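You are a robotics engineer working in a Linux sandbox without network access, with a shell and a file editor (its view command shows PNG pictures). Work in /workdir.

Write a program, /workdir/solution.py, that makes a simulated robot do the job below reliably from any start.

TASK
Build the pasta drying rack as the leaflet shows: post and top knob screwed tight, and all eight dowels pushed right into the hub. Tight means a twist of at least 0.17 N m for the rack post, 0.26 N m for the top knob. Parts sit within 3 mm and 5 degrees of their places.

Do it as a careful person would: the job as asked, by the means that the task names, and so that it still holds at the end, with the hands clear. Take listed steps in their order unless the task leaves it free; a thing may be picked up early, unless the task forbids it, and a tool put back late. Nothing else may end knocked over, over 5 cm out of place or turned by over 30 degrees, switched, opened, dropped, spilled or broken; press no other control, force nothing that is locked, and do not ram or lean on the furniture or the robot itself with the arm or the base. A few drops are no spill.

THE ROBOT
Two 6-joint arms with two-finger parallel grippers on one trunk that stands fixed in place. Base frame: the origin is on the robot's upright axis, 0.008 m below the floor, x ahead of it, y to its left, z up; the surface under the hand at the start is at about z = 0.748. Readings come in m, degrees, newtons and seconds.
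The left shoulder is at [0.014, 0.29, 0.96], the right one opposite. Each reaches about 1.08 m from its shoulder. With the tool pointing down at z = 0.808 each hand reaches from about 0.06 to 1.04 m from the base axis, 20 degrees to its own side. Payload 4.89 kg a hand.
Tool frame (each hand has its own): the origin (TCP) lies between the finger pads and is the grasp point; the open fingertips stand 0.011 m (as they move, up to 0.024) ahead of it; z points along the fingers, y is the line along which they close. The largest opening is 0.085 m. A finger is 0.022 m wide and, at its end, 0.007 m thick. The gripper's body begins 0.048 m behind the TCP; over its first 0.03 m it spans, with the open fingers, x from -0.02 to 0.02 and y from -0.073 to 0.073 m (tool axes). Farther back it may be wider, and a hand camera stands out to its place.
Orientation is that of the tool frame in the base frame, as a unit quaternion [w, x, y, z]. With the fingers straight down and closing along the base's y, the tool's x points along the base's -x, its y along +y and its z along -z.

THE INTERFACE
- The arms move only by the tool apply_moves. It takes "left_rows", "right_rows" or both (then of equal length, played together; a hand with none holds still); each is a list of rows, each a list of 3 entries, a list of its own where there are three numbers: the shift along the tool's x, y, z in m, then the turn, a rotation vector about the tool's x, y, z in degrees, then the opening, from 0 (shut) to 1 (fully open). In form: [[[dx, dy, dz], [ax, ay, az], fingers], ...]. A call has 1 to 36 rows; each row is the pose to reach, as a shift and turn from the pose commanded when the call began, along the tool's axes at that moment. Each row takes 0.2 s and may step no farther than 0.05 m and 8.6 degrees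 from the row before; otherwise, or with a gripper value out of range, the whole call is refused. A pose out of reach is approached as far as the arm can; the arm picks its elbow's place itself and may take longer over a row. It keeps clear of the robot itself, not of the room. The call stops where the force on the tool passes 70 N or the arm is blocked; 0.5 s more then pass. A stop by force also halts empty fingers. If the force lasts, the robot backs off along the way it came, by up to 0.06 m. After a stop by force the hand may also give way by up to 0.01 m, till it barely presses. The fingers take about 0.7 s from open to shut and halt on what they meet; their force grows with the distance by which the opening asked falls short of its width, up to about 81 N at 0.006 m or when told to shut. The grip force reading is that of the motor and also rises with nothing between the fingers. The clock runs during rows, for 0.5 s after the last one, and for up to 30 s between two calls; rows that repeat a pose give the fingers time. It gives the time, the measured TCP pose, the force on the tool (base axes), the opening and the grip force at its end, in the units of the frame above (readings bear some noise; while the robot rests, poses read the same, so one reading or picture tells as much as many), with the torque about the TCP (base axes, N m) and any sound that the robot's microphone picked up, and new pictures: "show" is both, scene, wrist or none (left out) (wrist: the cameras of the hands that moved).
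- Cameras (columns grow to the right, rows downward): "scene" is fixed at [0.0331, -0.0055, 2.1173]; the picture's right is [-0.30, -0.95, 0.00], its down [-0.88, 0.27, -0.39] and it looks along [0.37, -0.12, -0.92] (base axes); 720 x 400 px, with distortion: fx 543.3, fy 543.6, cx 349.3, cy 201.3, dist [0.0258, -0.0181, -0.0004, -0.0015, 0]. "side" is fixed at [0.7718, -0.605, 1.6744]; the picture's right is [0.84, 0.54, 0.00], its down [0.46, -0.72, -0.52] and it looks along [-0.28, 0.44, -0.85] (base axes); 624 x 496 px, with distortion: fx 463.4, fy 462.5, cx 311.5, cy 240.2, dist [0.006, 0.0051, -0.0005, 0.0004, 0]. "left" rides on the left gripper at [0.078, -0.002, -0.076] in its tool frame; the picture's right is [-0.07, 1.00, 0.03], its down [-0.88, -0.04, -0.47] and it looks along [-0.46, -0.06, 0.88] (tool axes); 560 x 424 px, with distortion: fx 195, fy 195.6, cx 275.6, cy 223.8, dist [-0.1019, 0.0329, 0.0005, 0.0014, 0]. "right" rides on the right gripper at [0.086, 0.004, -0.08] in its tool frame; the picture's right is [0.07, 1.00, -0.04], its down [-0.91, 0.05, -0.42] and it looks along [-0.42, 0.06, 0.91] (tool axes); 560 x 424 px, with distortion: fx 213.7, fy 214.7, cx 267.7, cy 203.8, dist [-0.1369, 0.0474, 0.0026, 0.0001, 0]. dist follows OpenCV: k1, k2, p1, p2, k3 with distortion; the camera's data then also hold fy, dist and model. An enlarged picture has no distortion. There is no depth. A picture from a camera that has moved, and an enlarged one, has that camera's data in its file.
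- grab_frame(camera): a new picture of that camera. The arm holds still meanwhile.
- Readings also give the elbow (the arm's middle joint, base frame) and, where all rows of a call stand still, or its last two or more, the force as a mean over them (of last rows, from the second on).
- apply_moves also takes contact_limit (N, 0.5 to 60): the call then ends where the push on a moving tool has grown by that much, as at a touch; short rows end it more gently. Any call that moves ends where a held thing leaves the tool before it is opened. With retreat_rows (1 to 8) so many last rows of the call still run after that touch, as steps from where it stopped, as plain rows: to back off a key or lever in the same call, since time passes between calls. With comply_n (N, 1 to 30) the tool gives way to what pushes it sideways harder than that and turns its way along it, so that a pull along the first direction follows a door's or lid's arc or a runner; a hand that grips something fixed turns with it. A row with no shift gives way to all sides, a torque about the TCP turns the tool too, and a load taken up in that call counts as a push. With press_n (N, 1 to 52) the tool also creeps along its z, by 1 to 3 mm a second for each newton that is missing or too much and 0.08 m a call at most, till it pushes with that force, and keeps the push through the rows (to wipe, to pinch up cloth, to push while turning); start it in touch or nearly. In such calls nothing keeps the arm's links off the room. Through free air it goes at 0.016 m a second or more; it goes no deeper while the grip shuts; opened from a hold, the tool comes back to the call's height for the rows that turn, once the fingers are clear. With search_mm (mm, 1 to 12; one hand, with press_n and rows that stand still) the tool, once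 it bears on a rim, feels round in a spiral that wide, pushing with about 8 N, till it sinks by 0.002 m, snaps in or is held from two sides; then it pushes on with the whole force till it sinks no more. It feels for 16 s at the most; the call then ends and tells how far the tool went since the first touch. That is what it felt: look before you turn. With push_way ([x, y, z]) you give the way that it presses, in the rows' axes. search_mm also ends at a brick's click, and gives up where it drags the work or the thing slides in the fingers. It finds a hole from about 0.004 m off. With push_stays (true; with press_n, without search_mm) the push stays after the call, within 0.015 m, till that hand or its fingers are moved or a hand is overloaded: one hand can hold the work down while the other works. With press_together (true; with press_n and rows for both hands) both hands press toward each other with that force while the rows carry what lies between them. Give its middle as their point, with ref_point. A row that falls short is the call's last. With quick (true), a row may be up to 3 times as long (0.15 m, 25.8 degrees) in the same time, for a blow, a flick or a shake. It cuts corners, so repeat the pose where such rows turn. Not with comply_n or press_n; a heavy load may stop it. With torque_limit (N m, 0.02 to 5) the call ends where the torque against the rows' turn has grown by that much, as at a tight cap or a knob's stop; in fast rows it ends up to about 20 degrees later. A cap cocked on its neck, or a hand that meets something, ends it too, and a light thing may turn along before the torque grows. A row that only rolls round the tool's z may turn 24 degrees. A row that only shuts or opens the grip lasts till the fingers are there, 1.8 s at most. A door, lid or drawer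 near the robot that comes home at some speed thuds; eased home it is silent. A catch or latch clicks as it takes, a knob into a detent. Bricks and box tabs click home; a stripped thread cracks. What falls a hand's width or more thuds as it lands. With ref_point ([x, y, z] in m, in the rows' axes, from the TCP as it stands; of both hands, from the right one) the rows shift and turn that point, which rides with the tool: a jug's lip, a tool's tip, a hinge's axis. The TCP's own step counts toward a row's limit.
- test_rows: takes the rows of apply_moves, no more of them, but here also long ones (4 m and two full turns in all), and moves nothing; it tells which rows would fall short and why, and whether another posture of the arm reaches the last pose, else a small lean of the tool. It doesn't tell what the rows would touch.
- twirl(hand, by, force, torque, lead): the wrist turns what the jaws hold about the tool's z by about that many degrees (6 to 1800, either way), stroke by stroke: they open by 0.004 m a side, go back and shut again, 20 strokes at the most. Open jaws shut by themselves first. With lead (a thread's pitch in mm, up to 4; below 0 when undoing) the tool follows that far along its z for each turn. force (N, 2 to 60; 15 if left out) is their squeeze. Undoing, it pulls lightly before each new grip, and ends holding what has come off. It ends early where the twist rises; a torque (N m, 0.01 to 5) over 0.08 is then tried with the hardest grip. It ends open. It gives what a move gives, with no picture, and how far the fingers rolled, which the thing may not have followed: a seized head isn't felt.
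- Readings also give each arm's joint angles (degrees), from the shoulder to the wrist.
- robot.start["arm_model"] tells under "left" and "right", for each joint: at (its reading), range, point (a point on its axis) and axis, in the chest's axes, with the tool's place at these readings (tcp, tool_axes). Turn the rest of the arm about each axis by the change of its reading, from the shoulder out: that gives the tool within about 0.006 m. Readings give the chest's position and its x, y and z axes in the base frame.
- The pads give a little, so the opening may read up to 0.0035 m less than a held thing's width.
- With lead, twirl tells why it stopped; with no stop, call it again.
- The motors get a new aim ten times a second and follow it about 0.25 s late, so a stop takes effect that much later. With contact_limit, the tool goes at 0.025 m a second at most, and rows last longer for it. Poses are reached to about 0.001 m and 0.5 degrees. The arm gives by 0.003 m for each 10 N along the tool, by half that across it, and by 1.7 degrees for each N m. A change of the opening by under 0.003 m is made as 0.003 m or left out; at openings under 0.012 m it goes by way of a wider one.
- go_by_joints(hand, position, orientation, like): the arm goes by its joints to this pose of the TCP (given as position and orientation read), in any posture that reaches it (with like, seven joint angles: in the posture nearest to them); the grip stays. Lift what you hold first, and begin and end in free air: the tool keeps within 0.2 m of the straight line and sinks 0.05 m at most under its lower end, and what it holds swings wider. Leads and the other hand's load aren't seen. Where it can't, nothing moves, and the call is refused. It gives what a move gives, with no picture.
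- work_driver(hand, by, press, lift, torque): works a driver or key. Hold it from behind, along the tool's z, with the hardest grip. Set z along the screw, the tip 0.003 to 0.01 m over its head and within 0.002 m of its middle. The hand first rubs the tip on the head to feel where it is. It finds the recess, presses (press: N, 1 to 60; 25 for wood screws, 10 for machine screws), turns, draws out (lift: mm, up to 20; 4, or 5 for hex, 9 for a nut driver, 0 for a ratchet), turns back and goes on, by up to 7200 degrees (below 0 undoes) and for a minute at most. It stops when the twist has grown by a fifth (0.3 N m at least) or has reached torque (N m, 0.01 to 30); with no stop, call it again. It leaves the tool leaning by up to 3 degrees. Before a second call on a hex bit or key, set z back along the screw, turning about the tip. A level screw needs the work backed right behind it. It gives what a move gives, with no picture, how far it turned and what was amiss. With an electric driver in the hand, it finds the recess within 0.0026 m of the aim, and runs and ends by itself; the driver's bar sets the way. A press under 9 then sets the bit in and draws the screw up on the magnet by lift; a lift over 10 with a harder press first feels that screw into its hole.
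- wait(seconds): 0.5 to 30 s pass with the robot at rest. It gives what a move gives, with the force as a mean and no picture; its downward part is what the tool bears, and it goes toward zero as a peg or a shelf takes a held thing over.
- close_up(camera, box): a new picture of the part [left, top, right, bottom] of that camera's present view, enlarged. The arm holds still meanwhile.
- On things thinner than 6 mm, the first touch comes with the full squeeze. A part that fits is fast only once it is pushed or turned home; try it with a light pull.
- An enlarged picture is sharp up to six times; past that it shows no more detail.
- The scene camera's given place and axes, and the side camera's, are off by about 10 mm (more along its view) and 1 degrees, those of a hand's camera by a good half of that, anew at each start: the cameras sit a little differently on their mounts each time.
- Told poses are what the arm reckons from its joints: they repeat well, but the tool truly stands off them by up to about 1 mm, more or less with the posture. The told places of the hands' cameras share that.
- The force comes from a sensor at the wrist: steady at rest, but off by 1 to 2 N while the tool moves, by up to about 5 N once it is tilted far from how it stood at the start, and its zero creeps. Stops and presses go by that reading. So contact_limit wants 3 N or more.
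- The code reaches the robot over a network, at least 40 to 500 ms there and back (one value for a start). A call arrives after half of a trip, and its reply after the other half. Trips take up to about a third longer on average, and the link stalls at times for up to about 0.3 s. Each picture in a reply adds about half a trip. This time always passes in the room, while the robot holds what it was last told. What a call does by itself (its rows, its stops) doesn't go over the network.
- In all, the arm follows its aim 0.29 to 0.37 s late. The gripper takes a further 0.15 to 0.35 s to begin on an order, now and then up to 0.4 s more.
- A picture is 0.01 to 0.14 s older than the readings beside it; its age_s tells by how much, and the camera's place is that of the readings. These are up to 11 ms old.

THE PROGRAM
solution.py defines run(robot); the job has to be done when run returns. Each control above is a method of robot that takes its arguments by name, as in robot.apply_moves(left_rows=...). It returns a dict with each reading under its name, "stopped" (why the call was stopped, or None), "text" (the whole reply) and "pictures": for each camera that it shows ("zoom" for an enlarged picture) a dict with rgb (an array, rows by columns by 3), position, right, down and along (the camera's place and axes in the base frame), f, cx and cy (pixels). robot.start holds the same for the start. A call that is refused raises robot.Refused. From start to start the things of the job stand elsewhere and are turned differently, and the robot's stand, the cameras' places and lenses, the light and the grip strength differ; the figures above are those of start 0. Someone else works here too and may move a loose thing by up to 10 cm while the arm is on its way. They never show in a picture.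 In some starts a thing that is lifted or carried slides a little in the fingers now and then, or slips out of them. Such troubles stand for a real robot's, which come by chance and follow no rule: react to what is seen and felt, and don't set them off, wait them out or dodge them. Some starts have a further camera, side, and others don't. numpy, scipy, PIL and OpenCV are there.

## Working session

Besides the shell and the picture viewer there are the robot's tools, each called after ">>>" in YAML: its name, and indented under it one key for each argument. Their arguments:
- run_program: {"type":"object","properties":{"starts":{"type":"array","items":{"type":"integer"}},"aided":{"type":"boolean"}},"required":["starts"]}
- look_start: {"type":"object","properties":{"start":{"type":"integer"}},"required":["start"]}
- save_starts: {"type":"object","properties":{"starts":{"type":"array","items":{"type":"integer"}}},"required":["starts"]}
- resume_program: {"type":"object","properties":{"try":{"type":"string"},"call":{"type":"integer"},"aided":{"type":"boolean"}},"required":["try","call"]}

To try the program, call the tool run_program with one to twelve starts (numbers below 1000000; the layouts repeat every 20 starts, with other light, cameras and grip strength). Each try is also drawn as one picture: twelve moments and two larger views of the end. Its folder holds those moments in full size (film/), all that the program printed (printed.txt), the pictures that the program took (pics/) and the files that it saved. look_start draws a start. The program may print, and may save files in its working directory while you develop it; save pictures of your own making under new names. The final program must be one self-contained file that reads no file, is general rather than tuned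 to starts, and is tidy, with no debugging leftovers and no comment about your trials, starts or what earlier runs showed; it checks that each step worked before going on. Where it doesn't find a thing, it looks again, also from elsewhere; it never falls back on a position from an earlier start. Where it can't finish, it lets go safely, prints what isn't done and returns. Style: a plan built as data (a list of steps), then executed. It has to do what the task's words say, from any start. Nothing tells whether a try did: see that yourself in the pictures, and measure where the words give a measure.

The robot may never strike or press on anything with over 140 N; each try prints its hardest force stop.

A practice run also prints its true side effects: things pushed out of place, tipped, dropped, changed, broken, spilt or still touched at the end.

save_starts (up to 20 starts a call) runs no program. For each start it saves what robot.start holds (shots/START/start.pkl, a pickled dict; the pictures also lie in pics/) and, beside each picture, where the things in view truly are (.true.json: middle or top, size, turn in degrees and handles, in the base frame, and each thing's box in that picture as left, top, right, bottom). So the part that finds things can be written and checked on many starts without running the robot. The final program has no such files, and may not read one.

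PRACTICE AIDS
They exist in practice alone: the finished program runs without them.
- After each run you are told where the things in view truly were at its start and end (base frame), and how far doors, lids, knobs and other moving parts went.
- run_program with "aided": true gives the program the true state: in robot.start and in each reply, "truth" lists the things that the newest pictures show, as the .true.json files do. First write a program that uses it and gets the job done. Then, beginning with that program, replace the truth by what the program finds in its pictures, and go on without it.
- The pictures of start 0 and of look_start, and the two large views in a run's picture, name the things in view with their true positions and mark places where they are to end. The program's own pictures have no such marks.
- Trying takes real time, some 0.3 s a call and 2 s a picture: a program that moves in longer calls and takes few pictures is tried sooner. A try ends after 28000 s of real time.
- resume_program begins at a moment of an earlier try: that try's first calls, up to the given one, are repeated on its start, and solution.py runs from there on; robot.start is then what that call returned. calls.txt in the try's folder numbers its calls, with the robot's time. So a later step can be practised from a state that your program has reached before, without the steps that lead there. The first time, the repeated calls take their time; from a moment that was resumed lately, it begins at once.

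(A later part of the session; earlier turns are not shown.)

```bash
cd /workdir && ls -la . src dev && wc -l src/* && cat dev/mk.sh
```

```text
.:
total 140
drwxr-xr-x 10 agent agent   4096 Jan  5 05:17 .
drwxr-xr-x 22 root  root    4096 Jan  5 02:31 ..
drwxr-xr-x  3 agent agent   4096 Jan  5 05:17 bak
drwxr-xr-x  2 agent agent   4096 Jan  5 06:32 dev
drwxr-xr-x  2 agent agent   4096 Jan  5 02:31 pics
drwxr-xr-x 40 agent agent   4096 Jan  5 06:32 runs
drwxr-xr-x 62 agent agent   4096 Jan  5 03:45 shots
-rw-r--r--  1 agent agent 101539 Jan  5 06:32 solution.py
drwxr-xr-x  2 agent agent   4096 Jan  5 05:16 src
drwxr-xr-x  3 agent agent   4096 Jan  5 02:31 start0
drwxr-xr-x  2 agent agent   4096 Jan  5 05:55 viz

dev:
total 140
drwxr-xr-x  2 agent agent 4096 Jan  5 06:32 .
drwxr-xr-x 10 agent agent 4096 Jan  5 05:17 ..
-rw-r--r--  1 agent agent 3480 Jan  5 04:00 collect.py
-rw-r--r--  1 agent agent 1587 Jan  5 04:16 collect2.py
-rw-r--r--  1 agent agent  896 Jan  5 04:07 ds.py
-rw-r--r--  1 agent agent 2294 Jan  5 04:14 dv.py
-rw-r--r--  1 agent agent 1594 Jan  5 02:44 e1.py
-rw-r--r--  1 agent agent  939 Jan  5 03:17 e10.py
-rw-r--r--  1 agent agent 1531 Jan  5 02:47 e2.py
-rw-r--r--  1 agent agent 1282 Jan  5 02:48 e3.py
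-rw-r--r--  1 agent agent 1116 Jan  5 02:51 e4.py
-rw-r--r--  1 agent agent 1634 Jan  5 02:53 e5.py
-rw-r--r--  1 agent agent 2499 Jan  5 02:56 e6.py
-rw-r--r--  1 agent agent 1256 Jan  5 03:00 e7.py
-rw-r--r--  1 agent agent 1942 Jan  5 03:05 e8.py
-rw-r--r--  1 agent agent 1992 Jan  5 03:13 e9.py
-rw-r--r--  1 agent agent 2260 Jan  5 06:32 e_drop.py
-rw-r--r--  1 agent agent  959 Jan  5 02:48 kin0.py
-rwxr-xr-x  1 agent agent  192 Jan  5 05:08 lg.sh
-rw-r--r--  1 agent agent 4516 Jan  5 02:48 lib0.py
-rwxr-xr-x  1 agent agent  240 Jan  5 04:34 mk.sh
-rw-r--r--  1 agent agent 1043 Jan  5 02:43 mont.py
-rw-r--r--  1 agent agent  381 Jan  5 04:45 p.py
-rw-r--r--  1 agent agent 4418 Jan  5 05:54 plan_check.py
-rw-r--r--  1 agent agent  241 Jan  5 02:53 pr.sh
-rw-r--r--  1 agent agent 1021 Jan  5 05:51 room_check.py
-rw-r--r--  1 agent agent  903 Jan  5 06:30 st.py
-rw-r--r--  1 agent agent 1694 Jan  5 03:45 stats.py
-rw-r--r--  1 agent agent 1545 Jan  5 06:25 sum.py
-rw-r--r--  1 agent agent  944 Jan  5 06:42 t.py
-rw-r--r--  1 agent agent  681 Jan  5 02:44 tile.py
-rw-r--r--  1 agent agent 7254 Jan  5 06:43 wrap.py

src:
total 124
drwxr-xr-x  2 agent agent  4096 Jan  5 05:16 .
drwxr-xr-x 10 agent agent  4096 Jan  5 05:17 ..
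-rw-r--r--  1 agent agent  1057 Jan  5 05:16 00_head.py
-rw-r--r--  1 agent agent  2727 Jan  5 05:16 10_geometry.py
-rw-r--r--  1 agent agent  4654 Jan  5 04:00 20_arm.py
-rw-r--r--  1 agent agent  2101 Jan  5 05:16 30_view.py
-rw-r--r--  1 agent agent  7986 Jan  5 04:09 40_fit.py
-rw-r--r--  1 agent agent  2173 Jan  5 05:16 42_shapes.py
-rw-r--r--  1 agent agent  5972 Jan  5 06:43 45_find.py
-rw-r--r--  1 agent agent  7445 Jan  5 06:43 50_room.py
-rw-r--r--  1 agent agent  6514 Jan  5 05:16 60_hand.py
-rw-r--r--  1 agent agent 19677 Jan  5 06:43 70_bench.py
-rw-r--r--  1 agent agent 13784 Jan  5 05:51 75_rack.py
-rw-r--r--  1 agent agent 13346 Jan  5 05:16 80_dowels.py
-rw-r--r--  1 agent agent  5707 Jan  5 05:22 90_plan.py
   29 src/00_head.py
  108 src/10_geometry.py
   84 src/20_arm.py
   51 src/30_view.py
  142 src/40_fit.py
   42 src/42_shapes.py
  119 src/45_find.py
  137 src/50_room.py
  151 src/60_hand.py
  369 src/70_bench.py
  264 src/75_rack.py
  256 src/80_dowels.py
  148 src/90_plan.py
 1900 total
#!/bin/bash
# usage: mk.sh ["dict(...)" [experiment.py]]   (no args: clean build)
cd /workdir; cat src/*.py > solution.py
if [ -n "$1" ]; then echo "CFG=$1" >> solution.py; cat dev/wrap.py $2 >> solution.py; fi
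python3 -c "import solution"
```

```bash
cd /workdir && cat src/00_head.py src/10_geometry.py src/20_arm.py src/30_view.py
```

```text
"""Builds the pasta drying rack: post, hub, eight dowels and top knob, in the leaflet's order.

Lengths are in metres and angles in degrees. A pose is a 4x4 matrix in the base frame. A part's own z runs
along its axis, from its lower (or leading) end. Part sizes are nominal and are scaled by what the cameras measure.
"""
import functools
import itertools
from dataclasses import dataclass, field

import cv2
import numpy as np
from scipy import ndimage
from scipy.sparse.csgraph import dijkstra
from scipy.spatial.distance import cdist
from scipy.spatial.transform import Rotation

TABLE_GUESS = 0.745     # height of the table until it is measured
FULL_OPENING = 0.085
MAX_ROWS = 36
ARM_GIVE = 0.0004       # metres for each newton
WRIST_GIVE = 1.7        # degrees for each N m
MOST_PUSH = 60          # newtons on a dowel
SNUG = 0.11             # N m at which a thread is taken to have run down
TOO_AWKWARD = 12        # strain beyond which a posture is not used


class Setback(Exception):
    """A step did not work out, but may be tried again."""


# ---------------------------------------------------------------- geometry

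UP = np.array([0.0, 0.0, 1.0])


def norm(v):
    return np.linalg.norm(v, axis=-1)


def unit(v):
    return v / np.maximum(norm(v), 1e-12)[..., None]


def level(v):
    return v * [1.0, 1.0, 0.0]


def heading(yaw):
    return np.array([np.cos(np.radians(yaw)), np.sin(np.radians(yaw)), 0.0])


def bearing(v):
    return np.degrees(np.arctan2(v[1], v[0]))


def wrap(angle, period=360):
    return (angle + period / 2) % period - period / 2


def rotation(vector):
    return Rotation.from_rotvec(vector, degrees=True).as_matrix()


def rotation_vector(matrix):
    return Rotation.from_matrix(matrix[..., :3, :3]).as_rotvec(degrees=True)


def swing(a, b):
    """Rotation vector of the shortest turn that takes direction a to direction b."""
    axis = np.cross(a, b)
    return unit(axis) * np.degrees(np.arctan2(norm(axis), a @ b))


def pose(position, axes=np.eye(3)):
    result = np.eye(4)
    result[:3, :3], result[:3, 3] = axes, position
    return result


def axes_along(z, x):
    """Axes with the given z, and with x as near to the given one as can be."""
    z = unit(z)
    x = unit(x - z * (x @ z))
    return np.column_stack([x, np.cross(z, x), z])


def leaning(yaw, tilt=0.0):
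    """Tool axes with the fingers down and leaning toward yaw by tilt; the camera is behind them."""
    return rotation(UP * yaw) @ rotation([0, 180 - tilt, 0])


def place(frame):
    return frame[..., :3, 3]


def axis_of(frame):
    return frame[..., :3, 2]


def inverse(frame):
    return np.linalg.inv(frame)


def apply(frame, points):
    return np.asarray(points, float) @ frame[:3, :3].T + frame[:3, 3]


def shifted(frame, by):
    return pose(by) @ frame


def turned(frame, vector, about):
    return pose(about, rotation(vector)) @ pose(-about) @ frame


def nudge(change):
    """Pose for a shift (first three numbers) and a rotation vector (next three)."""
    return pose(change[:3], rotation(change[3:6]))


def line(start, end, step=0.04, fewest=1):
    """Evenly spaced poses from start (left out) to end."""
    shift, turn = place(end) - place(start), rotation_vector(inverse(start) @ end)
    count = int(np.ceil(max(norm(shift) / step, norm(turn) / 8, fewest)))
    return [pose(place(start) + shift * t, start[:3, :3] @ rotation(turn * t))
            for t in np.arange(1, count + 1) / count]


def cheapest(options):
    """The option whose first entry, its cost, is lowest."""
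    return min(options, key=lambda option: option[0])


def balls_along(start, end, radius, count):
    """Rows of x, y, z, radius that stand for a rod."""
    return np.column_stack([np.linspace(start, end, count), np.full(count, radius)])


# ---------------------------------------------------------------- arm model

class Arm:
    """Closed-form kinematics of one arm, elbow up, and a ball model of its bulk."""

    JOINTS = [0, 1, 3, 4, 5, 6]
    LINK_RADII = [0.065] * 5 + [0.06] + [0.05] * 5 + [0.055, 0.06, 0.055, 0.055, 0.055, 0.045]

    def __init__(self, model, chest):
        points, axes = (np.array(model[key], float)[self.JOINTS] for key in ("point", "axis"))
        self.mirror = np.array([1.0, np.sign(axes[0, 2]), 1.0])
        self.base = chest + points[0]
        self.upper = norm(np.cross(points[2] - points[1], axes[1]))
        self.fore = norm(np.cross(points[3] - points[2], axes[1]))
        self.offset = abs((points[4] - points[0]) @ axes[1])
        self.wrist = abs((points[5] - points[4]) @ axes[4])
        self.tool = abs((model["tcp"] - points[4]) @ axes[5])
        self.limits = np.array(model["range"], float)[self.JOINTS] + [4, -4]
        self.limits[2, 0] = 16
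        self.limits[4] = 22, 158

    def solve(self, tool):
        """Joint angles for a tool pose, or None if it is out of reach."""
        x, z = tool[:3, 0] * self.mirror, axis_of(tool) * self.mirror
        wrist = (place(tool) - self.base) * self.mirror - self.tool * z
        if norm(wrist[:2]) < 1.5 * self.offset:
            return None
        pan = np.arctan2(wrist[1], wrist[0]) - np.arcsin(self.offset / norm(wrist[:2]))
        out, across = np.array([np.cos(pan), np.sin(pan), 0]), np.array([-np.sin(pan), np.cos(pan), 0])
        dip = np.arctan2(-z @ out, -z[2])
        link = out * np.cos(dip) - UP * np.sin(dip)
        reach, height = (wrist - self.wrist * link) @ out, (wrist - self.wrist * link)[2]
        bend = (reach ** 2 + height ** 2 - self.upper ** 2 - self.fore ** 2) / (2 * self.upper * self.fore)
        if abs(bend) > 1:
            return None
        elbow = np.arccos(bend)
        lift = np.arctan2(reach, height) - np.arctan2(self.fore * np.sin(elbow), self.upper + self.fore * bend)
        roll = np.arctan2(np.cross(x, link) @ z, -link @ x)
        angles = np.degrees([pan, lift, elbow, lift + elbow - dip, np.arccos(np.clip(z @ across, -1, 1)), roll])
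        middle = self.limits.mean(axis=1)
        angles = middle + wrap(angles - middle)
        return angles if self.slack(angles) >= 0 else None

    def slack(self, angles):
        """Degrees left to the nearest joint limit."""
        return min((angles - self.limits[:, 0]).min(), (self.limits[:, 1] - angles).min())

    def forward(self, angles):
        """Tool poses and the centres of the links' balls, for rows of joint angles."""
        pan, lift, elbow, pitch, yaw, roll = np.radians(np.atleast_2d(angles)).T[:, :, None]
        out = np.cos(pan) * [1, 0, 0] + np.sin(pan) * [0, 1, 0]
        across = np.cross(UP, out)
        dip = lift + elbow - pitch
        link = out * np.cos(dip) - UP * np.sin(dip)
        z = across * np.cos(yaw) - (out * np.sin(dip) + UP * np.cos(dip)) * np.sin(yaw)
        x = np.cross(link, z) * np.sin(roll) - link * np.cos(roll)
        bend = self.upper * (out * np.sin(lift) + UP * np.cos(lift))
        fore = self.fore * (out * np.sin(lift + elbow) + UP * np.cos(lift + elbow))
        knuckle = bend + fore + self.offset * across
        wrist = knuckle + self.wrist * link
        centres = [self.offset * across + bend * t for t in np.linspace(0, 1, 5)]
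        centres += [bend + fore * t for t in np.linspace(0, 1, 7)]
        centres += [knuckle - 0.015 * link, knuckle + 0.05 * link, wrist - 0.015 * z, wrist + 0.03 * z, wrist + 0.08 * z]
        x, z, tip = x * self.mirror, z * self.mirror, (wrist + self.tool * z) * self.mirror + self.base
        tools = np.tile(np.eye(4), (len(tip), 1, 1))
        tools[:, :3] = np.stack([x, np.cross(z, x), z, tip], axis=-1)
        return tools, np.stack(centres, axis=1) * self.mirror + self.base

    def balls(self, angles, riders):
        """Centres and radii of the links' balls and of balls that ride with the tool."""
        tools, links = self.forward(angles)
        riding = np.einsum("nij,kj->nki", tools[:, :3, :3], riders[:, :3]) + place(tools)[:, None]
        return np.concatenate([links, riding], axis=1), np.concatenate([self.LINK_RADII, riders[:, 3]])


GRIPPER_BALLS = np.array([[0, 0, -0.125, 0.043], [0, 0, -0.085, 0.04], [0, 0.045, -0.055, 0.028],
                          [0, -0.045, -0.055, 0.028], [0.088, 0, -0.09, 0.03], [-0.045, 0, -0.085, 0.024]])


def finger_balls(opening):
    return np.array([[0, side * (opening / 2 + out), z, radius] for side in (1, -1)
                     for out, z, radius in ((0.012, -0.02, 0.02), (0.003, 0.01, 0.013))])


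# ---------------------------------------------------------------- pictures

class Camera:
    """A hand camera: its lens, its told seat on the tool, and the correction found for that seat."""

    def __init__(self, picture, tool):
        self.wide = picture
        self.seat = inverse(tool) @ told_pose(picture)
        self.correction, self.calibrated = np.eye(4), False


def told_pose(picture):
    return pose(picture["position"], axes_along(np.array(picture["along"]), np.array(picture["right"])))


class View:
    """One picture of a hand camera, with the geometry to go between pixels and places."""

    def __init__(self, picture, camera, opening, told=None):
        self.rgb, self.camera, self.opening = picture["rgb"], camera, opening
        self.told = told_pose(picture) if told is None else told
        self.tool = self.told @ inverse(camera.seat)
        self.focal = np.array([picture["f"], picture.get("fy", picture["f"])])
        self.middle = np.array([picture["cx"], picture["cy"]])
        self.size = np.array(self.rgb.shape[1::-1])
        self.distortion = picture.get("dist", np.zeros(5))

    @property
    def eye(self):
        return self.told @ self.camera.correction

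    def project(self, points):
        local = apply(inverse(self.eye), points)
        flat = np.clip(local[..., :2] / np.maximum(local[..., 2:], 1e-4), -9, 9)
        x, y = flat[..., 0], flat[..., 1]
        k1, k2, p1, p2, k3 = self.distortion
        r2 = np.minimum(x * x + y * y, 4.0)
        gain = 1 + r2 * (k1 + r2 * (k2 + r2 * k3))
        bent = np.stack([x * gain + 2 * p1 * x * y + p2 * (r2 + 2 * x * x),
                         y * gain + 2 * p2 * x * y + p1 * (r2 + 2 * y * y)], axis=-1)
        return bent * self.focal + self.middle

    def covers(self, pixels, border=2):
        return ((pixels > border) & (pixels < self.size - 1 - border)).all(axis=-1)


def sample(image, pixels):
    """The image's values at a two-dimensional array of pixel places."""
    return cv2.remap(image, pixels.astype(np.float32), None, cv2.INTER_LINEAR, borderMode=cv2.BORDER_REPLICATE)
```

```bash
cd /workdir && cat src/40_fit.py src/42_shapes.py src/45_find.py
```

```text
# ---------------------------------------------------------------- fitting shapes to the edges in pictures

class Solid:
    """A convex body with a regular outline, from its profile of (radius, height) pairs, lowest first.

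    creases numbers the profile's corners that show as lines; those below traced_from are not looked for.
    """

    def __init__(self, profile, sides=32, creases=(), traced_from=0, spacing=0.002):
        profile = np.array(profile, float)
        half = np.pi / sides
        widen = 1 / np.cos(half) if sides <= 8 else 1 + half ** 2 / 3
        corners = np.array([heading(np.degrees(half) * (2 * k - 1)) for k in range(sides + 1)])
        rings = profile[:, :1, None] * widen * corners + profile[:, 1:, None] * UP
        slopes = unit(np.cross(np.diff(corners, axis=0), np.diff(rings[:, 1:], axis=0)))
        normals = np.concatenate([np.tile(-UP, (1, sides, 1)), slopes, np.tile(UP, (1, sides, 1))])
        self.normals = normals.reshape(-1, 3)
        self.offsets = (normals * np.concatenate([rings[:1, 1:], rings[:, 1:]])).sum(axis=-1).ravel()
        self.corners = rings.reshape(-1, 3)
        marks = []
        for i, k in itertools.product(range(traced_from, len(rings)), range(sides)):
            edges = [(rings[i, k + 1], normals[i, k], i in creases, 1)]
            if i + 1 < len(rings):
                edges.append((rings[i + 1, k], normals[i + 1, k - 1], False, 0))
            for end, beside, crease, fewest in edges:
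                count = max(fewest, round(norm(end - rings[i, k]) / spacing))
                marks += [[*(rings[i, k] + (end - rings[i, k]) * (n + 0.5) / count), *unit(end - rings[i, k]),
                           *normals[i + 1, k], *beside, crease] for n in range(count)]
        self.marks = np.reshape(marks, (-1, 13))

    def outline(self, eye):
        """Points on the edges that show from eye, and the edges' directions there."""
        points, along = self.marks[:, :3], self.marks[:, 3:6]
        sight = unit(eye - points)
        one, two = ((self.marks[:, k:k + 3] * sight).sum(axis=1) for k in (6, 9))
        shows = (one * two < 0) | ((self.marks[:, 12] > 0) & (np.minimum(one, two) > 0.08))
        shows &= np.abs((along * sight).sum(axis=1)) < 0.96
        return points[shows], along[shows]

    def hides(self, eye, points):
        rate = (points - eye) @ self.normals.T
        reached = (self.offsets - self.normals @ eye) / np.where(rate == 0, 1e-12, rate)
        enters = np.where(rate < 0, reached, -np.inf).max(axis=1, initial=0)
        return enters < np.where(rate >= 0, reached, np.inf).min(axis=1, initial=0.998)


@dataclass
class Sight:
    """A shape to be matched in a view. placed gives its pose for a parameter vector; hiders stand in the way."""

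    view: View
    shape: list
    placed: callable
    hiders: list = field(default_factory=list)

    def scan(self, values, reach):
        """Lays out the visible edges and measures the picture's contrast across them, reach to either side."""
        frame, eye = self.placed(values), place(self.view.eye)
        bodies = [(solid, inverse(frame)) for solid in self.shape]
        bodies += [(solid, inverse(at)) for shape, at in self.hiders for solid in shape]
        found = []
        for number, solid in enumerate(self.shape):
            points, along = solid.outline(apply(inverse(frame), eye))
            world = apply(frame, points)
            shows = self.view.covers(self.view.project(world), 4)
            for other, back in bodies[:number] + bodies[number + 1:]:
                shows &= ~other.hides(apply(back, eye), apply(back, world))
            found.append(np.hstack([points, along])[shows])
        self.points, along = np.hsplit(np.vstack(found), 2)
        if len(self.points) < 8:
            raise Setback("a part is out of the camera's view")
        self.pixels = self.pixels_at(values)
        tangent = unit(self.view.project(apply(frame, self.points + 1e-4 * along)) - self.pixels)
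        self.normals = tangent[:, ::-1] * [1, -1]
        self.density = self.view.focal[0] / np.median(apply(inverse(self.view.eye) @ frame, self.points)[:, 2])
        span = int(reach * self.density) + 4
        self.steps = np.arange(-span, span + 0.1, 0.5)
        across = self.pixels[:, None] + self.steps[:, None] * self.normals[:, None]
        image = self.view.rgb.astype(np.float32)
        colours = np.mean([sample(image, across + k * tangent[:, None]) for k in (-2, -1, 0, 1, 2)], axis=0)
        change = ndimage.gaussian_filter1d(colours, 1.8, axis=1, order=1, mode="nearest") @ EDGE_CHANNELS.T
        light = ndimage.gaussian_filter1d(colours.mean(axis=2), 16, axis=1, mode="nearest")
        self.contrast = norm(change) / (light + 25)

    def pixels_at(self, values):
        return self.view.project(apply(self.placed(values), self.points))

    def best_shift(self):
        """The shift of the whole outline that lies on most contrast, as an offset for each of its points."""
        ticks = np.linspace(self.steps[0], self.steps[-1], min(len(self.steps) // 2, 61))
        shifts = np.array([shift for shift in itertools.product(ticks, ticks) if np.hypot(*shift) < ticks[-1]])
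        votes = ndimage.gaussian_filter1d(self.contrast / (self.contrast + 0.06), 1 + 0.0008 * self.density, axis=1)
        columns = np.rint((shifts @ self.normals.T - self.steps[0]) * 2).astype(int)
        score = votes[np.arange(len(votes)), columns].mean(axis=1) * (1 - 0.1 * (norm(shifts) / ticks[-1]) ** 2)
        return self.normals @ shifts[score.argmax()]

    def match(self, expected, leeway):
        """Picks, for each point, the clearest edge near the expected offset."""
        middle, before, after = self.contrast[:, 1:-1], self.contrast[:, :-2], self.contrast[:, 2:]
        leeway = 1 + leeway * self.density
        near = np.exp(-0.5 * ((self.steps[1:-1] - np.reshape(expected, (-1, 1))) / leeway) ** 2)
        merit = middle / (middle + 0.1) * near * ((middle >= before) & (middle > after))
        pick = np.arange(len(merit)), merit.argmax(axis=1)
        bend = np.maximum(2 * middle[pick] - before[pick] - after[pick], 1e-9)
        self.offsets = self.steps[1:-1][pick[1]] + 0.25 * np.clip((after[pick] - before[pick]) / bend, -1, 1)
        self.trust = np.clip(middle[pick] / 0.025 - 0.4, 0, 1) * (merit[pick] > 0)
        self.tolerance = 0.6 * leeway

    def misfit(self, values):
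        return ((self.pixels_at(values) - self.pixels) * self.normals).sum(axis=1) - self.offsets

    def support(self, values):
        return float(np.mean(self.trust * (np.abs(self.misfit(values)) < 1 + 0.0003 * self.density)))


EDGE_CHANNELS = np.array([[2.0, -2.0, 0.0], [0.6, 0.6, -1.2], [0.25, 0.25, 0.25]])


def fit(sights, spread, reach):
    """Finds the parameters, each expected within its spread of zero, that lay all shapes on their edges.

    Returns them with the share of the outline that lies on an edge, in the worst of the sights.
    """
    spread = np.array(spread, float)
    values = np.zeros(len(spread))
    for number, leeway in enumerate((0.0025, 0.002, 0.0012, 0.0007, 0.0004, 0.0003)):
        for sight in sights:
            sight.scan(values, 2.5 * leeway if number else reach)
            sight.match(0 if number else sight.best_shift(), leeway)
        for round_ in range(4):
            stiffness, pull = np.eye(len(spread)), -values / spread
            for sight in sights:
                misfit = sight.misfit(values)
                slope = np.array([sight.misfit(values + step) - misfit for step in np.diag(spread * 1e-3)]) * 1e3
                doubt = 1 + (misfit / sight.tolerance) ** 2 if number or round_ else 1
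                weight = sight.trust / doubt ** 2 * 60 / len(misfit)
                stiffness += (slope * weight) @ slope.T
                pull -= slope @ (weight * misfit)
            values = values + spread * np.linalg.solve(stiffness, pull)
    return values, min(sight.support(values) for sight in sights)


# ---------------------------------------------------------------- the parts' shapes

FOOT_TOP, FOOT_STUD = 0.022, 0.032
POST_SHOULDER, POST_LENGTH = 0.22, 0.269
HUB_FACE, HUB_HEIGHT, HOLE_HEIGHT, HOLE_DEPTH = 0.036, 0.04, 0.012, 0.02
DOWEL_LENGTH = 0.16
KNOB_HEIGHT = 0.034
THREAD_PITCH = 0.00125

FOOT = [Solid([(0.0848, 0.002), (0.0848, 0.019), (0.0844, 0.0205), (0.0833, 0.0216), (0.082, FOOT_TOP)],
              sides=96, traced_from=1, spacing=0.006)]
POST = [Solid([(0.015, 0), (0.015, 0.219), (0.014, POST_SHOULDER)], spacing=0.004),
        Solid([(0.0071, POST_SHOULDER), (0.0071, 0.258), (0.005, 0.26)], sides=20),
        Solid([(0.0038, 0.26), (0.0038, 0.268), (0.003, POST_LENGTH)], sides=12)]
HUB = [Solid([(HUB_FACE, 0), (HUB_FACE, 0.024)], sides=8, creases=(0, 1)),
       Solid([(0.018, 0.024), (0.018, 0.038), (0.016, HUB_HEIGHT)], creases=(1,))]
DOWEL = [Solid([(0.0048, 0), (0.006, 0.0012), (0.006, 0.1588), (0.0048, DOWEL_LENGTH)], sides=40, spacing=0.004)]
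KNOB = [Solid([(0.015, 0), (0.015, 0.012)], sides=48),
        Solid([(0.015, 0.012), (0.018, 0.019), (0.018, 0.0274), (0.0156, 0.031), (0.0088, KNOB_HEIGHT)], sides=48)]
BLOCK = [Solid([(1, 0), (1, 1)], sides=4, traced_from=2)]


def block(start, end, half_x, half_y):
    """The matrix that stretches BLOCK from start to end."""
    return pose(start, np.column_stack([[half_x, 0, 0], [0, half_y, 0], np.subtract(end, start)]))


def fingertip_reach(opening):
    return 0.024 - 0.057 + np.sqrt(0.057 ** 2 - (opening / 2 - 0.006) ** 2)


def gripper_hiders(tool, opening):
    """Blocks that cover a gripper, a little generously."""
    tip, half = fingertip_reach(opening), opening / 2
    blocks = [block([0, 0, -0.14], [0, 0, -0.062], 0.035, 0.04)]
    for side in (1, -1):
        blocks += [block([0, side * (half + 0.0045), tip - 0.045], [0, side * (half + 0.0035), tip + 0.002], 0.013, 0.0055),
                   block([0, side * (half + 0.019), tip - 0.05], [0, side * (half + 0.007), tip - 0.004], 0.011, 0.008),
                   block([0, side * 0.036, -0.075], [0, side * (half + 0.017), tip - 0.041], 0.022, 0.022)]
    return [(BLOCK, tool @ matrix) for matrix in blocks]


# ---------------------------------------------------------------- finding things on the table by their colours

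GREEN, PALE, WOOD, RED = range(4)


def ramp(values, low, high):
    return np.clip((values - low) / (high - low), 0, 1)


def level_grid(middle, half, cell):
    """Points on a level plane; the first index runs along x, the second along y."""
    x, y = (np.arange(-size, size, cell) for size in np.broadcast_to(half, 2))
    return np.stack(np.meshgrid(x, y, [0.0], indexing="ij"), axis=-1)[:, :, 0] + middle


def unhidden(view, hiders):
    """1 where the picture shows neither the own gripper nor one of the hiders."""
    mask = np.ones(view.rgb.shape[:2], np.float32)
    for shape, at in gripper_hiders(view.tool, view.opening) + list(hiders):
        for solid in shape:
            corners = apply(at, solid.corners)
            corners = corners[apply(inverse(view.eye), corners)[:, 2] > 0.005]
            if len(corners) > 2:
                cv2.fillConvexPoly(mask, cv2.convexHull(view.project(corners).astype(np.int32)), 0)
    return cv2.erode(mask, np.ones((5, 5)))


def colour_classes(view, usable):
    """Each pixel's likeness to table, marble, light wood and red wood, judged against the table's colour."""
    red, green, blue = np.log(cv2.GaussianBlur(view.rgb.astype(np.float32), (0, 0), 0.8) + 8).transpose(2, 0, 1)
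    tones = np.dstack([red - green, green - blue, green])
    pixels = view.project(level_grid([0.65, -0.05, TABLE_GUESS], (0.35, 0.6), 0.005))
    lying = sample(tones, pixels)[view.covers(pixels) & (sample(usable, pixels) > 0.5)]
    if len(lying) < 50:
        return np.zeros((*usable.shape, 4), np.float32)
    greenness = 0.4 * lying[:, 1] - lying[:, 0]
    table = np.median(lying[greenness > np.percentile(greenness, 88) - 0.07], axis=0)
    redder, yellower, lighter = (tones - table).transpose(2, 0, 1)
    warm = ramp(redder + 0.5 * yellower, 0.17, 0.3)
    foreign = ramp(redder - 0.4 * np.minimum(yellower, 0.05), 0.055, 0.105)
    blond = ramp(lighter - 2 * (redder - 0.33), -0.7, -0.25)
    return np.dstack([(1 - foreign) * ramp(lighter, -1.2, -0.9) * ramp(lighter, 0.65, 0.45),
                      np.maximum(foreign * ramp(lighter, -0.15, 0.1), ramp(lighter, 0.3, 0.5)) * (1 - warm),
                      warm * blond, warm * (1 - blond)]).astype(np.float32)


def classes_without_glass(view, usable):
    """Colour classes in which the table does not count where thin lines betray a clear thing on it."""
    classes = colour_classes(view, usable)
    light = np.log(view.rgb.mean(axis=2, dtype=np.float32) + 8)
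    lines = np.abs(cv2.GaussianBlur(light, (0, 0), 0.8) - ndimage.median_filter(light, 9)) > 0.033
    lines &= ndimage.binary_erosion(ndimage.binary_closing(classes[..., GREEN] > 0.5, iterations=3), iterations=4)
    strokes = ndimage.label(lines, np.ones((3, 3)))[0]
    lines &= np.bincount(strokes.ravel())[strokes] >= 12
    classes[ndimage.binary_closing(ndimage.binary_dilation(lines, iterations=3), iterations=8), GREEN] = 0
    return classes


@dataclass(frozen=True)
class Pattern:
    """How a thing looks from above: a disc or bar of some colours, with other colours around it."""

    colours: tuple
    around: tuple
    radius: float
    length: float = 0.0


class TopView:
    """The colour classes of some pictures, laid flat on one level plane."""

    def __init__(self, views, middle, half, cell, hiders=(), classify=colour_classes):
        self.points, self.cell = level_grid(middle, half, cell), cell
        total, weight, self.greens = 0, 0, []
        for view in views:
            usable, pixels = unhidden(view, hiders), view.project(self.points)
            steepness = unit(place(view.eye) - self.points)[..., 2]
            share = view.covers(pixels) * sample(usable, pixels) * ramp(steepness, 0.35, 1) ** 2
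            classes = classify(view, usable)
            self.greens.append((view, classes[..., GREEN] * usable))
            total = total + sample(classes, pixels) * share[..., None]
            weight = weight + share
        self.classes = (total / (weight + 1e-4)[..., None]).astype(np.float32)

    def share(self, colours, points):
        """How much of the given colours lies at the given places."""
        cells = (points - self.points[0, 0])[None, :, 1::-1] / self.cell
        return float((sample(self.classes, cells) @ np.array(colours)).mean())

    def find(self, pattern, scale, least):
        """Places that look like the pattern, best first, as (score, point, yaw of a bar)."""
        radius, length = pattern.radius * scale, pattern.length * scale
        inner, outer = (self.classes @ np.float32(colours) for colours in (pattern.colours, pattern.around))
        size = np.ceil((length / 2 + radius + 0.015) / self.cell)
        offsets = level_grid([self.cell / 2, self.cell / 2, 0], (size + 0.5) * self.cell - 1e-9, self.cell)
        yaws = np.arange(0, 180, 3) if length else [0]

        def outside(points, yaw):
            if not length:
                return norm(points) - radius
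            return np.maximum(np.abs(points @ heading(yaw)) - length / 2, np.abs(points @ heading(yaw + 90)) - radius)

        def mean_under(image, kernel):
            return cv2.filter2D(image, -1, np.float32(kernel / kernel.sum()), borderType=cv2.BORDER_CONSTANT)

        scores = []
        for yaw in yaws:
            gap = outside(offsets, yaw)
            border = ramp(gap, 0.001, 0.004) * ramp(gap, 0.014, 0.008)
            scores.append(mean_under(inner, ramp(gap, 0.0005, -0.002)) + mean_under(outer, border) - 1)
        best, best_yaw = np.max(scores, axis=0), np.argmax(scores, axis=0)
        found = []
        while best.max() > least:
            cell = np.unravel_index(best.argmax(), best.shape)
            found.append((float(best[cell]), self.points[cell], yaws[best_yaw[cell]]))
            best[outside(self.points - self.points[cell], yaws[best_yaw[cell]]) < 0.008] = 0
        return found
```

```bash
cd /workdir && cat src/50_room.py src/60_hand.py
```

```text
# ---------------------------------------------------------------- what stands in the way

class Room:
    """Distances to the wall and to whatever else stands on the table."""

    CELL, LOW, TALL = 0.01, 0.1, 0.29

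    def __init__(self, views, table):
        self.top = TopView(views, [0.7, 0, table], (0.7, 1.1), self.CELL, classify=classes_without_glass)
        self.corner, self.bare = self.top.points[0, 0], self.top.classes[..., GREEN] > 0.5
        patches = ndimage.label(ndimage.binary_opening(self.bare, iterations=2))[0]
        if not patches.any():
            raise Setback("the table is not in view")
        cells = np.argwhere(patches == 1 + np.bincount(patches.ravel())[1:].argmax())
        corners = cv2.boxPoints(cv2.minAreaRect(np.float32(cells))) * self.CELL + self.corner[:2]
        self.edges = (corners + np.roll(corners, 1, axis=0)) / 2
        self.outward = unit(self.edges - corners.mean(axis=0))
        self.heights = self.free_places = self.field = None

    def map_obstacles(self, parts):
        """Takes all that hides the table for an obstacle, except where one of these balls covers it."""
        ground = self.top.points
        beyond = self.beyond_edges(ground)
        taken = ~self.bare & (beyond.max(axis=-1) < -0.01)
        for ball in parts:
            taken &= norm(level(ground - ball[:3])) > ball[3]
        things = ndimage.label(ndimage.binary_closing(ndimage.binary_opening(taken, np.ones((2, 2))), iterations=2))[0]
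        self.heights = np.full(taken.shape, -1.0)
        for number in range(1, things.max() + 1):
            thing = things == number
            covered = ndimage.binary_dilation(thing, iterations=3) if thing.sum() < 300 else thing
            self.heights[covered] = np.maximum(self.heights[covered], self.height_over(ground[thing]))
        sides = np.abs(self.outward[:, 0]) < 0.7
        self.heights[(beyond[..., sides].max(axis=-1, initial=0) > 0.12) & (ground[..., 0] > 0.5)] = self.TALL
        self.heights[beyond[..., self.outward[:, 0].argmax()] > 0.02] = 1.0
        clear = ndimage.distance_transform_edt(self.bare & (self.heights < 0)) * self.CELL
        self.free_places = ground[::3, ::3][((clear > 0.05) & (beyond.max(axis=-1) < -0.07))[::3, ::3]]
        solid = np.arange(0, 0.8, self.CELL) <= self.heights[..., None]
        self.field = np.float32(ndimage.distance_transform_edt(~solid) * self.CELL)

    def height_over(self, ground):
        """The height by which the table has been seen through the air over each of these places."""
        points = ground + np.arange(self.LOW, self.TALL, self.CELL)[:, None, None] * UP
        through = [view.covers(view.project(points)) * sample(cv2.erode(green, np.ones((5, 5))), view.project(points))
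                   for view, green in self.top.greens]
        solid = np.logical_and.accumulate(np.max(through, axis=0) < 0.7)
        return min(self.LOW + self.CELL * solid.any(axis=1).sum() * 1.5 + 0.01, self.TALL)

    def beyond_edges(self, points):
        return ((points[..., None, :2] - self.edges) * self.outward).sum(axis=-1)

    def distance(self, points):
        cells = np.moveaxis((points - self.corner) / self.CELL, -1, 0)
        return ndimage.map_coordinates(self.field, cells, order=1, mode="nearest")


class Pilot:
    """Judges arm postures by their clearance, and finds clear ways between them."""

    MARGIN = 0.04

    def __init__(self, rig):
        self.rig, self.room = rig, None
        self.floor = TABLE_GUESS + Room.TALL
        self.rack = np.empty((0, 4))

    def crowding(self, hand, postures, other_at=None, work=None):
        """For each posture: 0 if all is clear, about 1 for each ball that just touches something.

        If the hand is at work on a point, its fingers and what lies close to that point do not count.
        """
        riders, rack, floor = hand.riders, self.rack, self.floor
        if work is not None:
            riders, rack, floor = GRIPPER_BALLS, rack[norm(rack[:, :3] - work) > 0.06], floor - 0.025
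        centres, radii = hand.arm.balls(postures, riders)
        other = self.rig.other(hand)
        places, sizes = other.arm.balls(other.angles if other_at is None else other_at, other.riders)
        balls = np.vstack([np.column_stack([places[0], sizes]), rack])
        gaps = [(2, (cdist(centres.reshape(-1, 3), balls[:, :3]) - balls[:, 3]).min(axis=1).reshape(len(centres), -1)),
                (1, np.where(centres[..., 0] > 0.2, centres[..., 2] - floor, 1))]
        if self.room:
            gaps.append((1, self.room.distance(centres)))
        return sum(weight * (np.clip(1 - (gap - radii) / self.MARGIN, 0, 2) ** 3).sum(axis=1) for weight, gap in gaps)

    def strain(self, hand, tools, other_at=None):
        """How awkward a series of nearby tool poses is; the other arm is taken to be at rest unless given."""
        postures = [hand.arm.solve(tool) for tool in tools]
        if any(posture is None for posture in postures) or np.ptp(postures, axis=0).max() > 170:
            return np.inf
        other_at = self.rig.other(hand).rest_angles if other_at is None else other_at
        crowding = self.crowding(hand, postures, other_at, place(tools[0])).max()
        return crowding + 0.3 * ramp(min(map(hand.arm.slack, postures)), 15, 0) ** 2

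    def sweep(self, hand, tools, about):
        """How far, each way, the hand can swing these poses round an upright axis."""
        bearable = min(self.strain(hand, tools), 3) + 0.3
        ends = []
        for way in (-10, 10):
            angle = 0
            while abs(angle) < 330 and self.strain(hand, [turned(tool, UP * turn, about) for tool in tools
                                                          for turn in (angle, angle + way)]) < bearable:
                angle += way
            ends.append(angle)
        return ends

    def leg_cost(self, hand, start, end):
        degrees = np.abs((end - start) * [1.5, 1.5, 1, 0.6, 0.6, 0.5]).max()
        return 10 + degrees * (1 + 40 * self.crowding(hand, np.linspace(start, end, 2 + int(degrees / 2))).mean())

    def route(self, hand, end):
        """The postures to pass through, from the present one to end."""
        start = hand.angles
        if self.crowding(hand, np.linspace(start, end, 50)).max() < 0.02:
            return [start, end]
        nodes = [start, end]
        for tool, rise in itertools.product(hand.arm.forward(np.linspace(start, end, 3))[0], (0.06, 0.15, 0.27, 0.38)):
            inward = unit(level(hand.arm.base - place(tool)))
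            options = [hand.arm.solve(shifted(tool, UP * rise + inward * back)) for back in (0, 0.1, 0.2, 0.3)]
            nodes += [posture for posture in options if posture is not None][:2]
        costs = np.zeros((len(nodes), len(nodes)))
        for i, k in itertools.combinations(range(len(nodes)), 2):
            costs[i, k] = self.leg_cost(hand, nodes[i], nodes[k])
        before = dijkstra(costs, directed=False, indices=1, return_predecessors=True)[1]
        order = [0]
        while order[-1] != 1:
            order.append(before[order[-1]])
        return [nodes[i] for i in order]

    def travel(self, hand, goal):
        end = hand.arm.solve(goal)
        if end is None:
            raise Setback(f"a place is out of the {hand.side} hand's reach")
        if np.abs(end - hand.angles).max() > 1:
            hand.follow(hand.track_through(self.route(hand, end)) + [goal])
            hand.trim()


# ---------------------------------------------------------------- the robot's hands

class Rig:
    """The robot, its latest readings and its two hands."""

    def __init__(self, robot):
        self.robot, self.reading = robot, robot.start
        self.hands = [Hand(self, side) for side in ("left", "right")]

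    def other(self, hand):
        return self.hands[hand is self.hands[0]]

    def play(self, tracks, **options):
        """Takes each hand through its list of poses. Returns why the move was cut short, or None."""
        length = max(map(len, tracks.values()))
        tracks = {hand: track + track[-1:] * (length - len(track)) for hand, track in tracks.items()}
        for first in range(0, length, MAX_ROWS):
            pieces = {hand: track[first:first + MAX_ROWS] for hand, track in tracks.items()}
            rows = {hand.side + "_rows": hand.rows(piece) for hand, piece in pieces.items()}
            self.reading = self.robot.apply_moves(**rows, **options)
            stopped = self.reading["stopped"]
            for hand, piece in pieces.items():
                hand.aim = hand.now if stopped else piece[-1]
            for hand in self.hands:
                hand.check_load()
            if stopped:
                return stopped
        return None


class Hand:
    """One arm with its gripper and camera. aim is the pose last commanded, now the one measured."""

    def __init__(self, rig, side):
        self.rig, self.side = rig, side
        self.arm = Arm(rig.reading["arm_model"][side], np.array(rig.reading["chest position"]))
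        self.aim, self.opening = self.now, FULL_OPENING
        self.camera = Camera(rig.reading["pictures"][side], self.now)
        self.flank = np.sign(self.arm.base[1])
        self.rest = pose([0.48, 0.5 * self.flank, 1.2], leaning(0))
        self.rest_angles = self.arm.solve(self.rest)
        self.load = None

    def read(self, name):
        return np.array(self.rig.reading[f"{self.side}_{name}"], float)

    @property
    def now(self):
        return pose(self.read("position"), Rotation.from_quat(np.roll(self.read("orientation"), -1)).as_matrix())

    @property
    def angles(self):
        solved = self.arm.solve(self.now)
        return self.read("joint angles")[Arm.JOINTS] if solved is None else solved

    @property
    def width(self):
        return float(self.read("grip_width"))

    @property
    def riders(self):
        """Balls, in the tool's frame, for the gripper and what it carries."""
        return np.vstack([GRIPPER_BALLS, finger_balls(max(self.width, self.opening))] + ([self.load.balls] if self.load else []))

    def outward(self, point):
        """The yaw in which this arm reaches for a point."""
        return bearing(point - self.arm.base)

    def rows(self, track):
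        rows, last = [], np.zeros(3)
        for step in inverse(self.aim) @ np.array(track):
            turn = rotation_vector(step)
            last = min(turn, turn - 360 * unit(turn), key=lambda option: norm(option - last))
            rows.append([place(step).tolist(), last.tolist(), float(np.clip(self.opening / FULL_OPENING, 0, 1))])
        return rows

    def play(self, track, **options):
        return self.rig.play({self: track}, **options)

    def follow(self, track):
        if self.play(track):
            raise Setback(f"the {self.side} hand was stopped on its way")

    def glide(self, goal, step=0.03):
        self.follow(line(self.aim, goal, step) + [goal])

    def trim(self):
        """In free air, draws aim toward the measured pose; the arm's own scatter is only partly followed."""
        error = inverse(self.aim) @ self.now
        change = np.concatenate([place(error), rotation_vector(error)])
        self.aim = self.aim @ nudge(change * (0.35 if norm(change[:3]) < 0.0013 and norm(change[3:]) < 0.4 else 1))

    def move(self, goal, step=0.03):
        self.glide(goal, step)
        self.trim()

    def settle(self, goal, step=0.03):
        """Goes to a pose in free air and takes out what error is left."""
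        for _ in range(3):
            self.glide(goal, step)
            if norm(place(self.now) - place(goal)) < 0.0006:
                break
            self.trim()

    def feel(self, goal, step=0.0015, force=5):
        """Creeps toward a pose, and tells whether something was touched on the way."""
        return bool(self.play(line(self.aim, goal, step), contact_limit=force))

    def grip(self, opening):
        self.opening = opening
        self.play([self.aim])

    def wrench(self):
        """Force and torque on the tool at the end of the last move."""
        return np.array([self.read("ft_force"), self.read("ft_torque")])

    def weigh(self):
        """Force and torque on the tool at rest."""
        self.play([self.aim] * 3)
        return self.wrench()

    def check_load(self):
        if self.load and self.width < 0.6 * self.load.width:
            name, self.load = self.load.kind.name, None
            raise Setback(f"the {name} slipped out of the {self.side} hand")

    def track_through(self, postures):
        """Tool poses, one a row, along straight lines in joint space."""
        fine = np.vstack([np.linspace(a, b, 2 + int(2 * np.abs(b - a).max())) for a, b in zip(postures, postures[1:])])
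        tools = self.arm.forward(fine)[0]
        steps = inverse(tools[:-1]) @ tools[1:]
        effort = np.cumsum(np.maximum(norm(place(steps)) / 0.04, norm(rotation_vector(steps)) / 7.2))
        marks = np.linspace(0, effort[-1], int(effort[-1]) + 2)[1:-1]
        return list(tools[np.searchsorted(effort, marks)]) + [tools[-1]]

    def picture(self):
        picture = self.rig.robot.grab_frame(camera=self.side)["pictures"][self.side]
        return View(picture, self.camera, self.width)

    def close_up(self, points, margin=12):
        """An enlarged picture that takes in the given points."""
        wide = View(self.camera.wide, self.camera, self.width, told=self.now @ self.camera.seat)
        pixels = np.clip(wide.project(points), 0, wide.size)
        low, high = pixels.min(axis=0) - margin, pixels.max(axis=0) + margin
        half = wide.size / 2 * np.clip(((high - low) / wide.size).max(), 1 / 6, 1)
        centre = np.clip((low + high) / 2, half, wide.size - half)
        box = np.concatenate([centre - half, centre + half]).round().astype(int).tolist()
        picture = self.rig.robot.close_up(camera=self.side, box=box)["pictures"]["zoom"]
        return View(picture, self.camera, self.width)
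```

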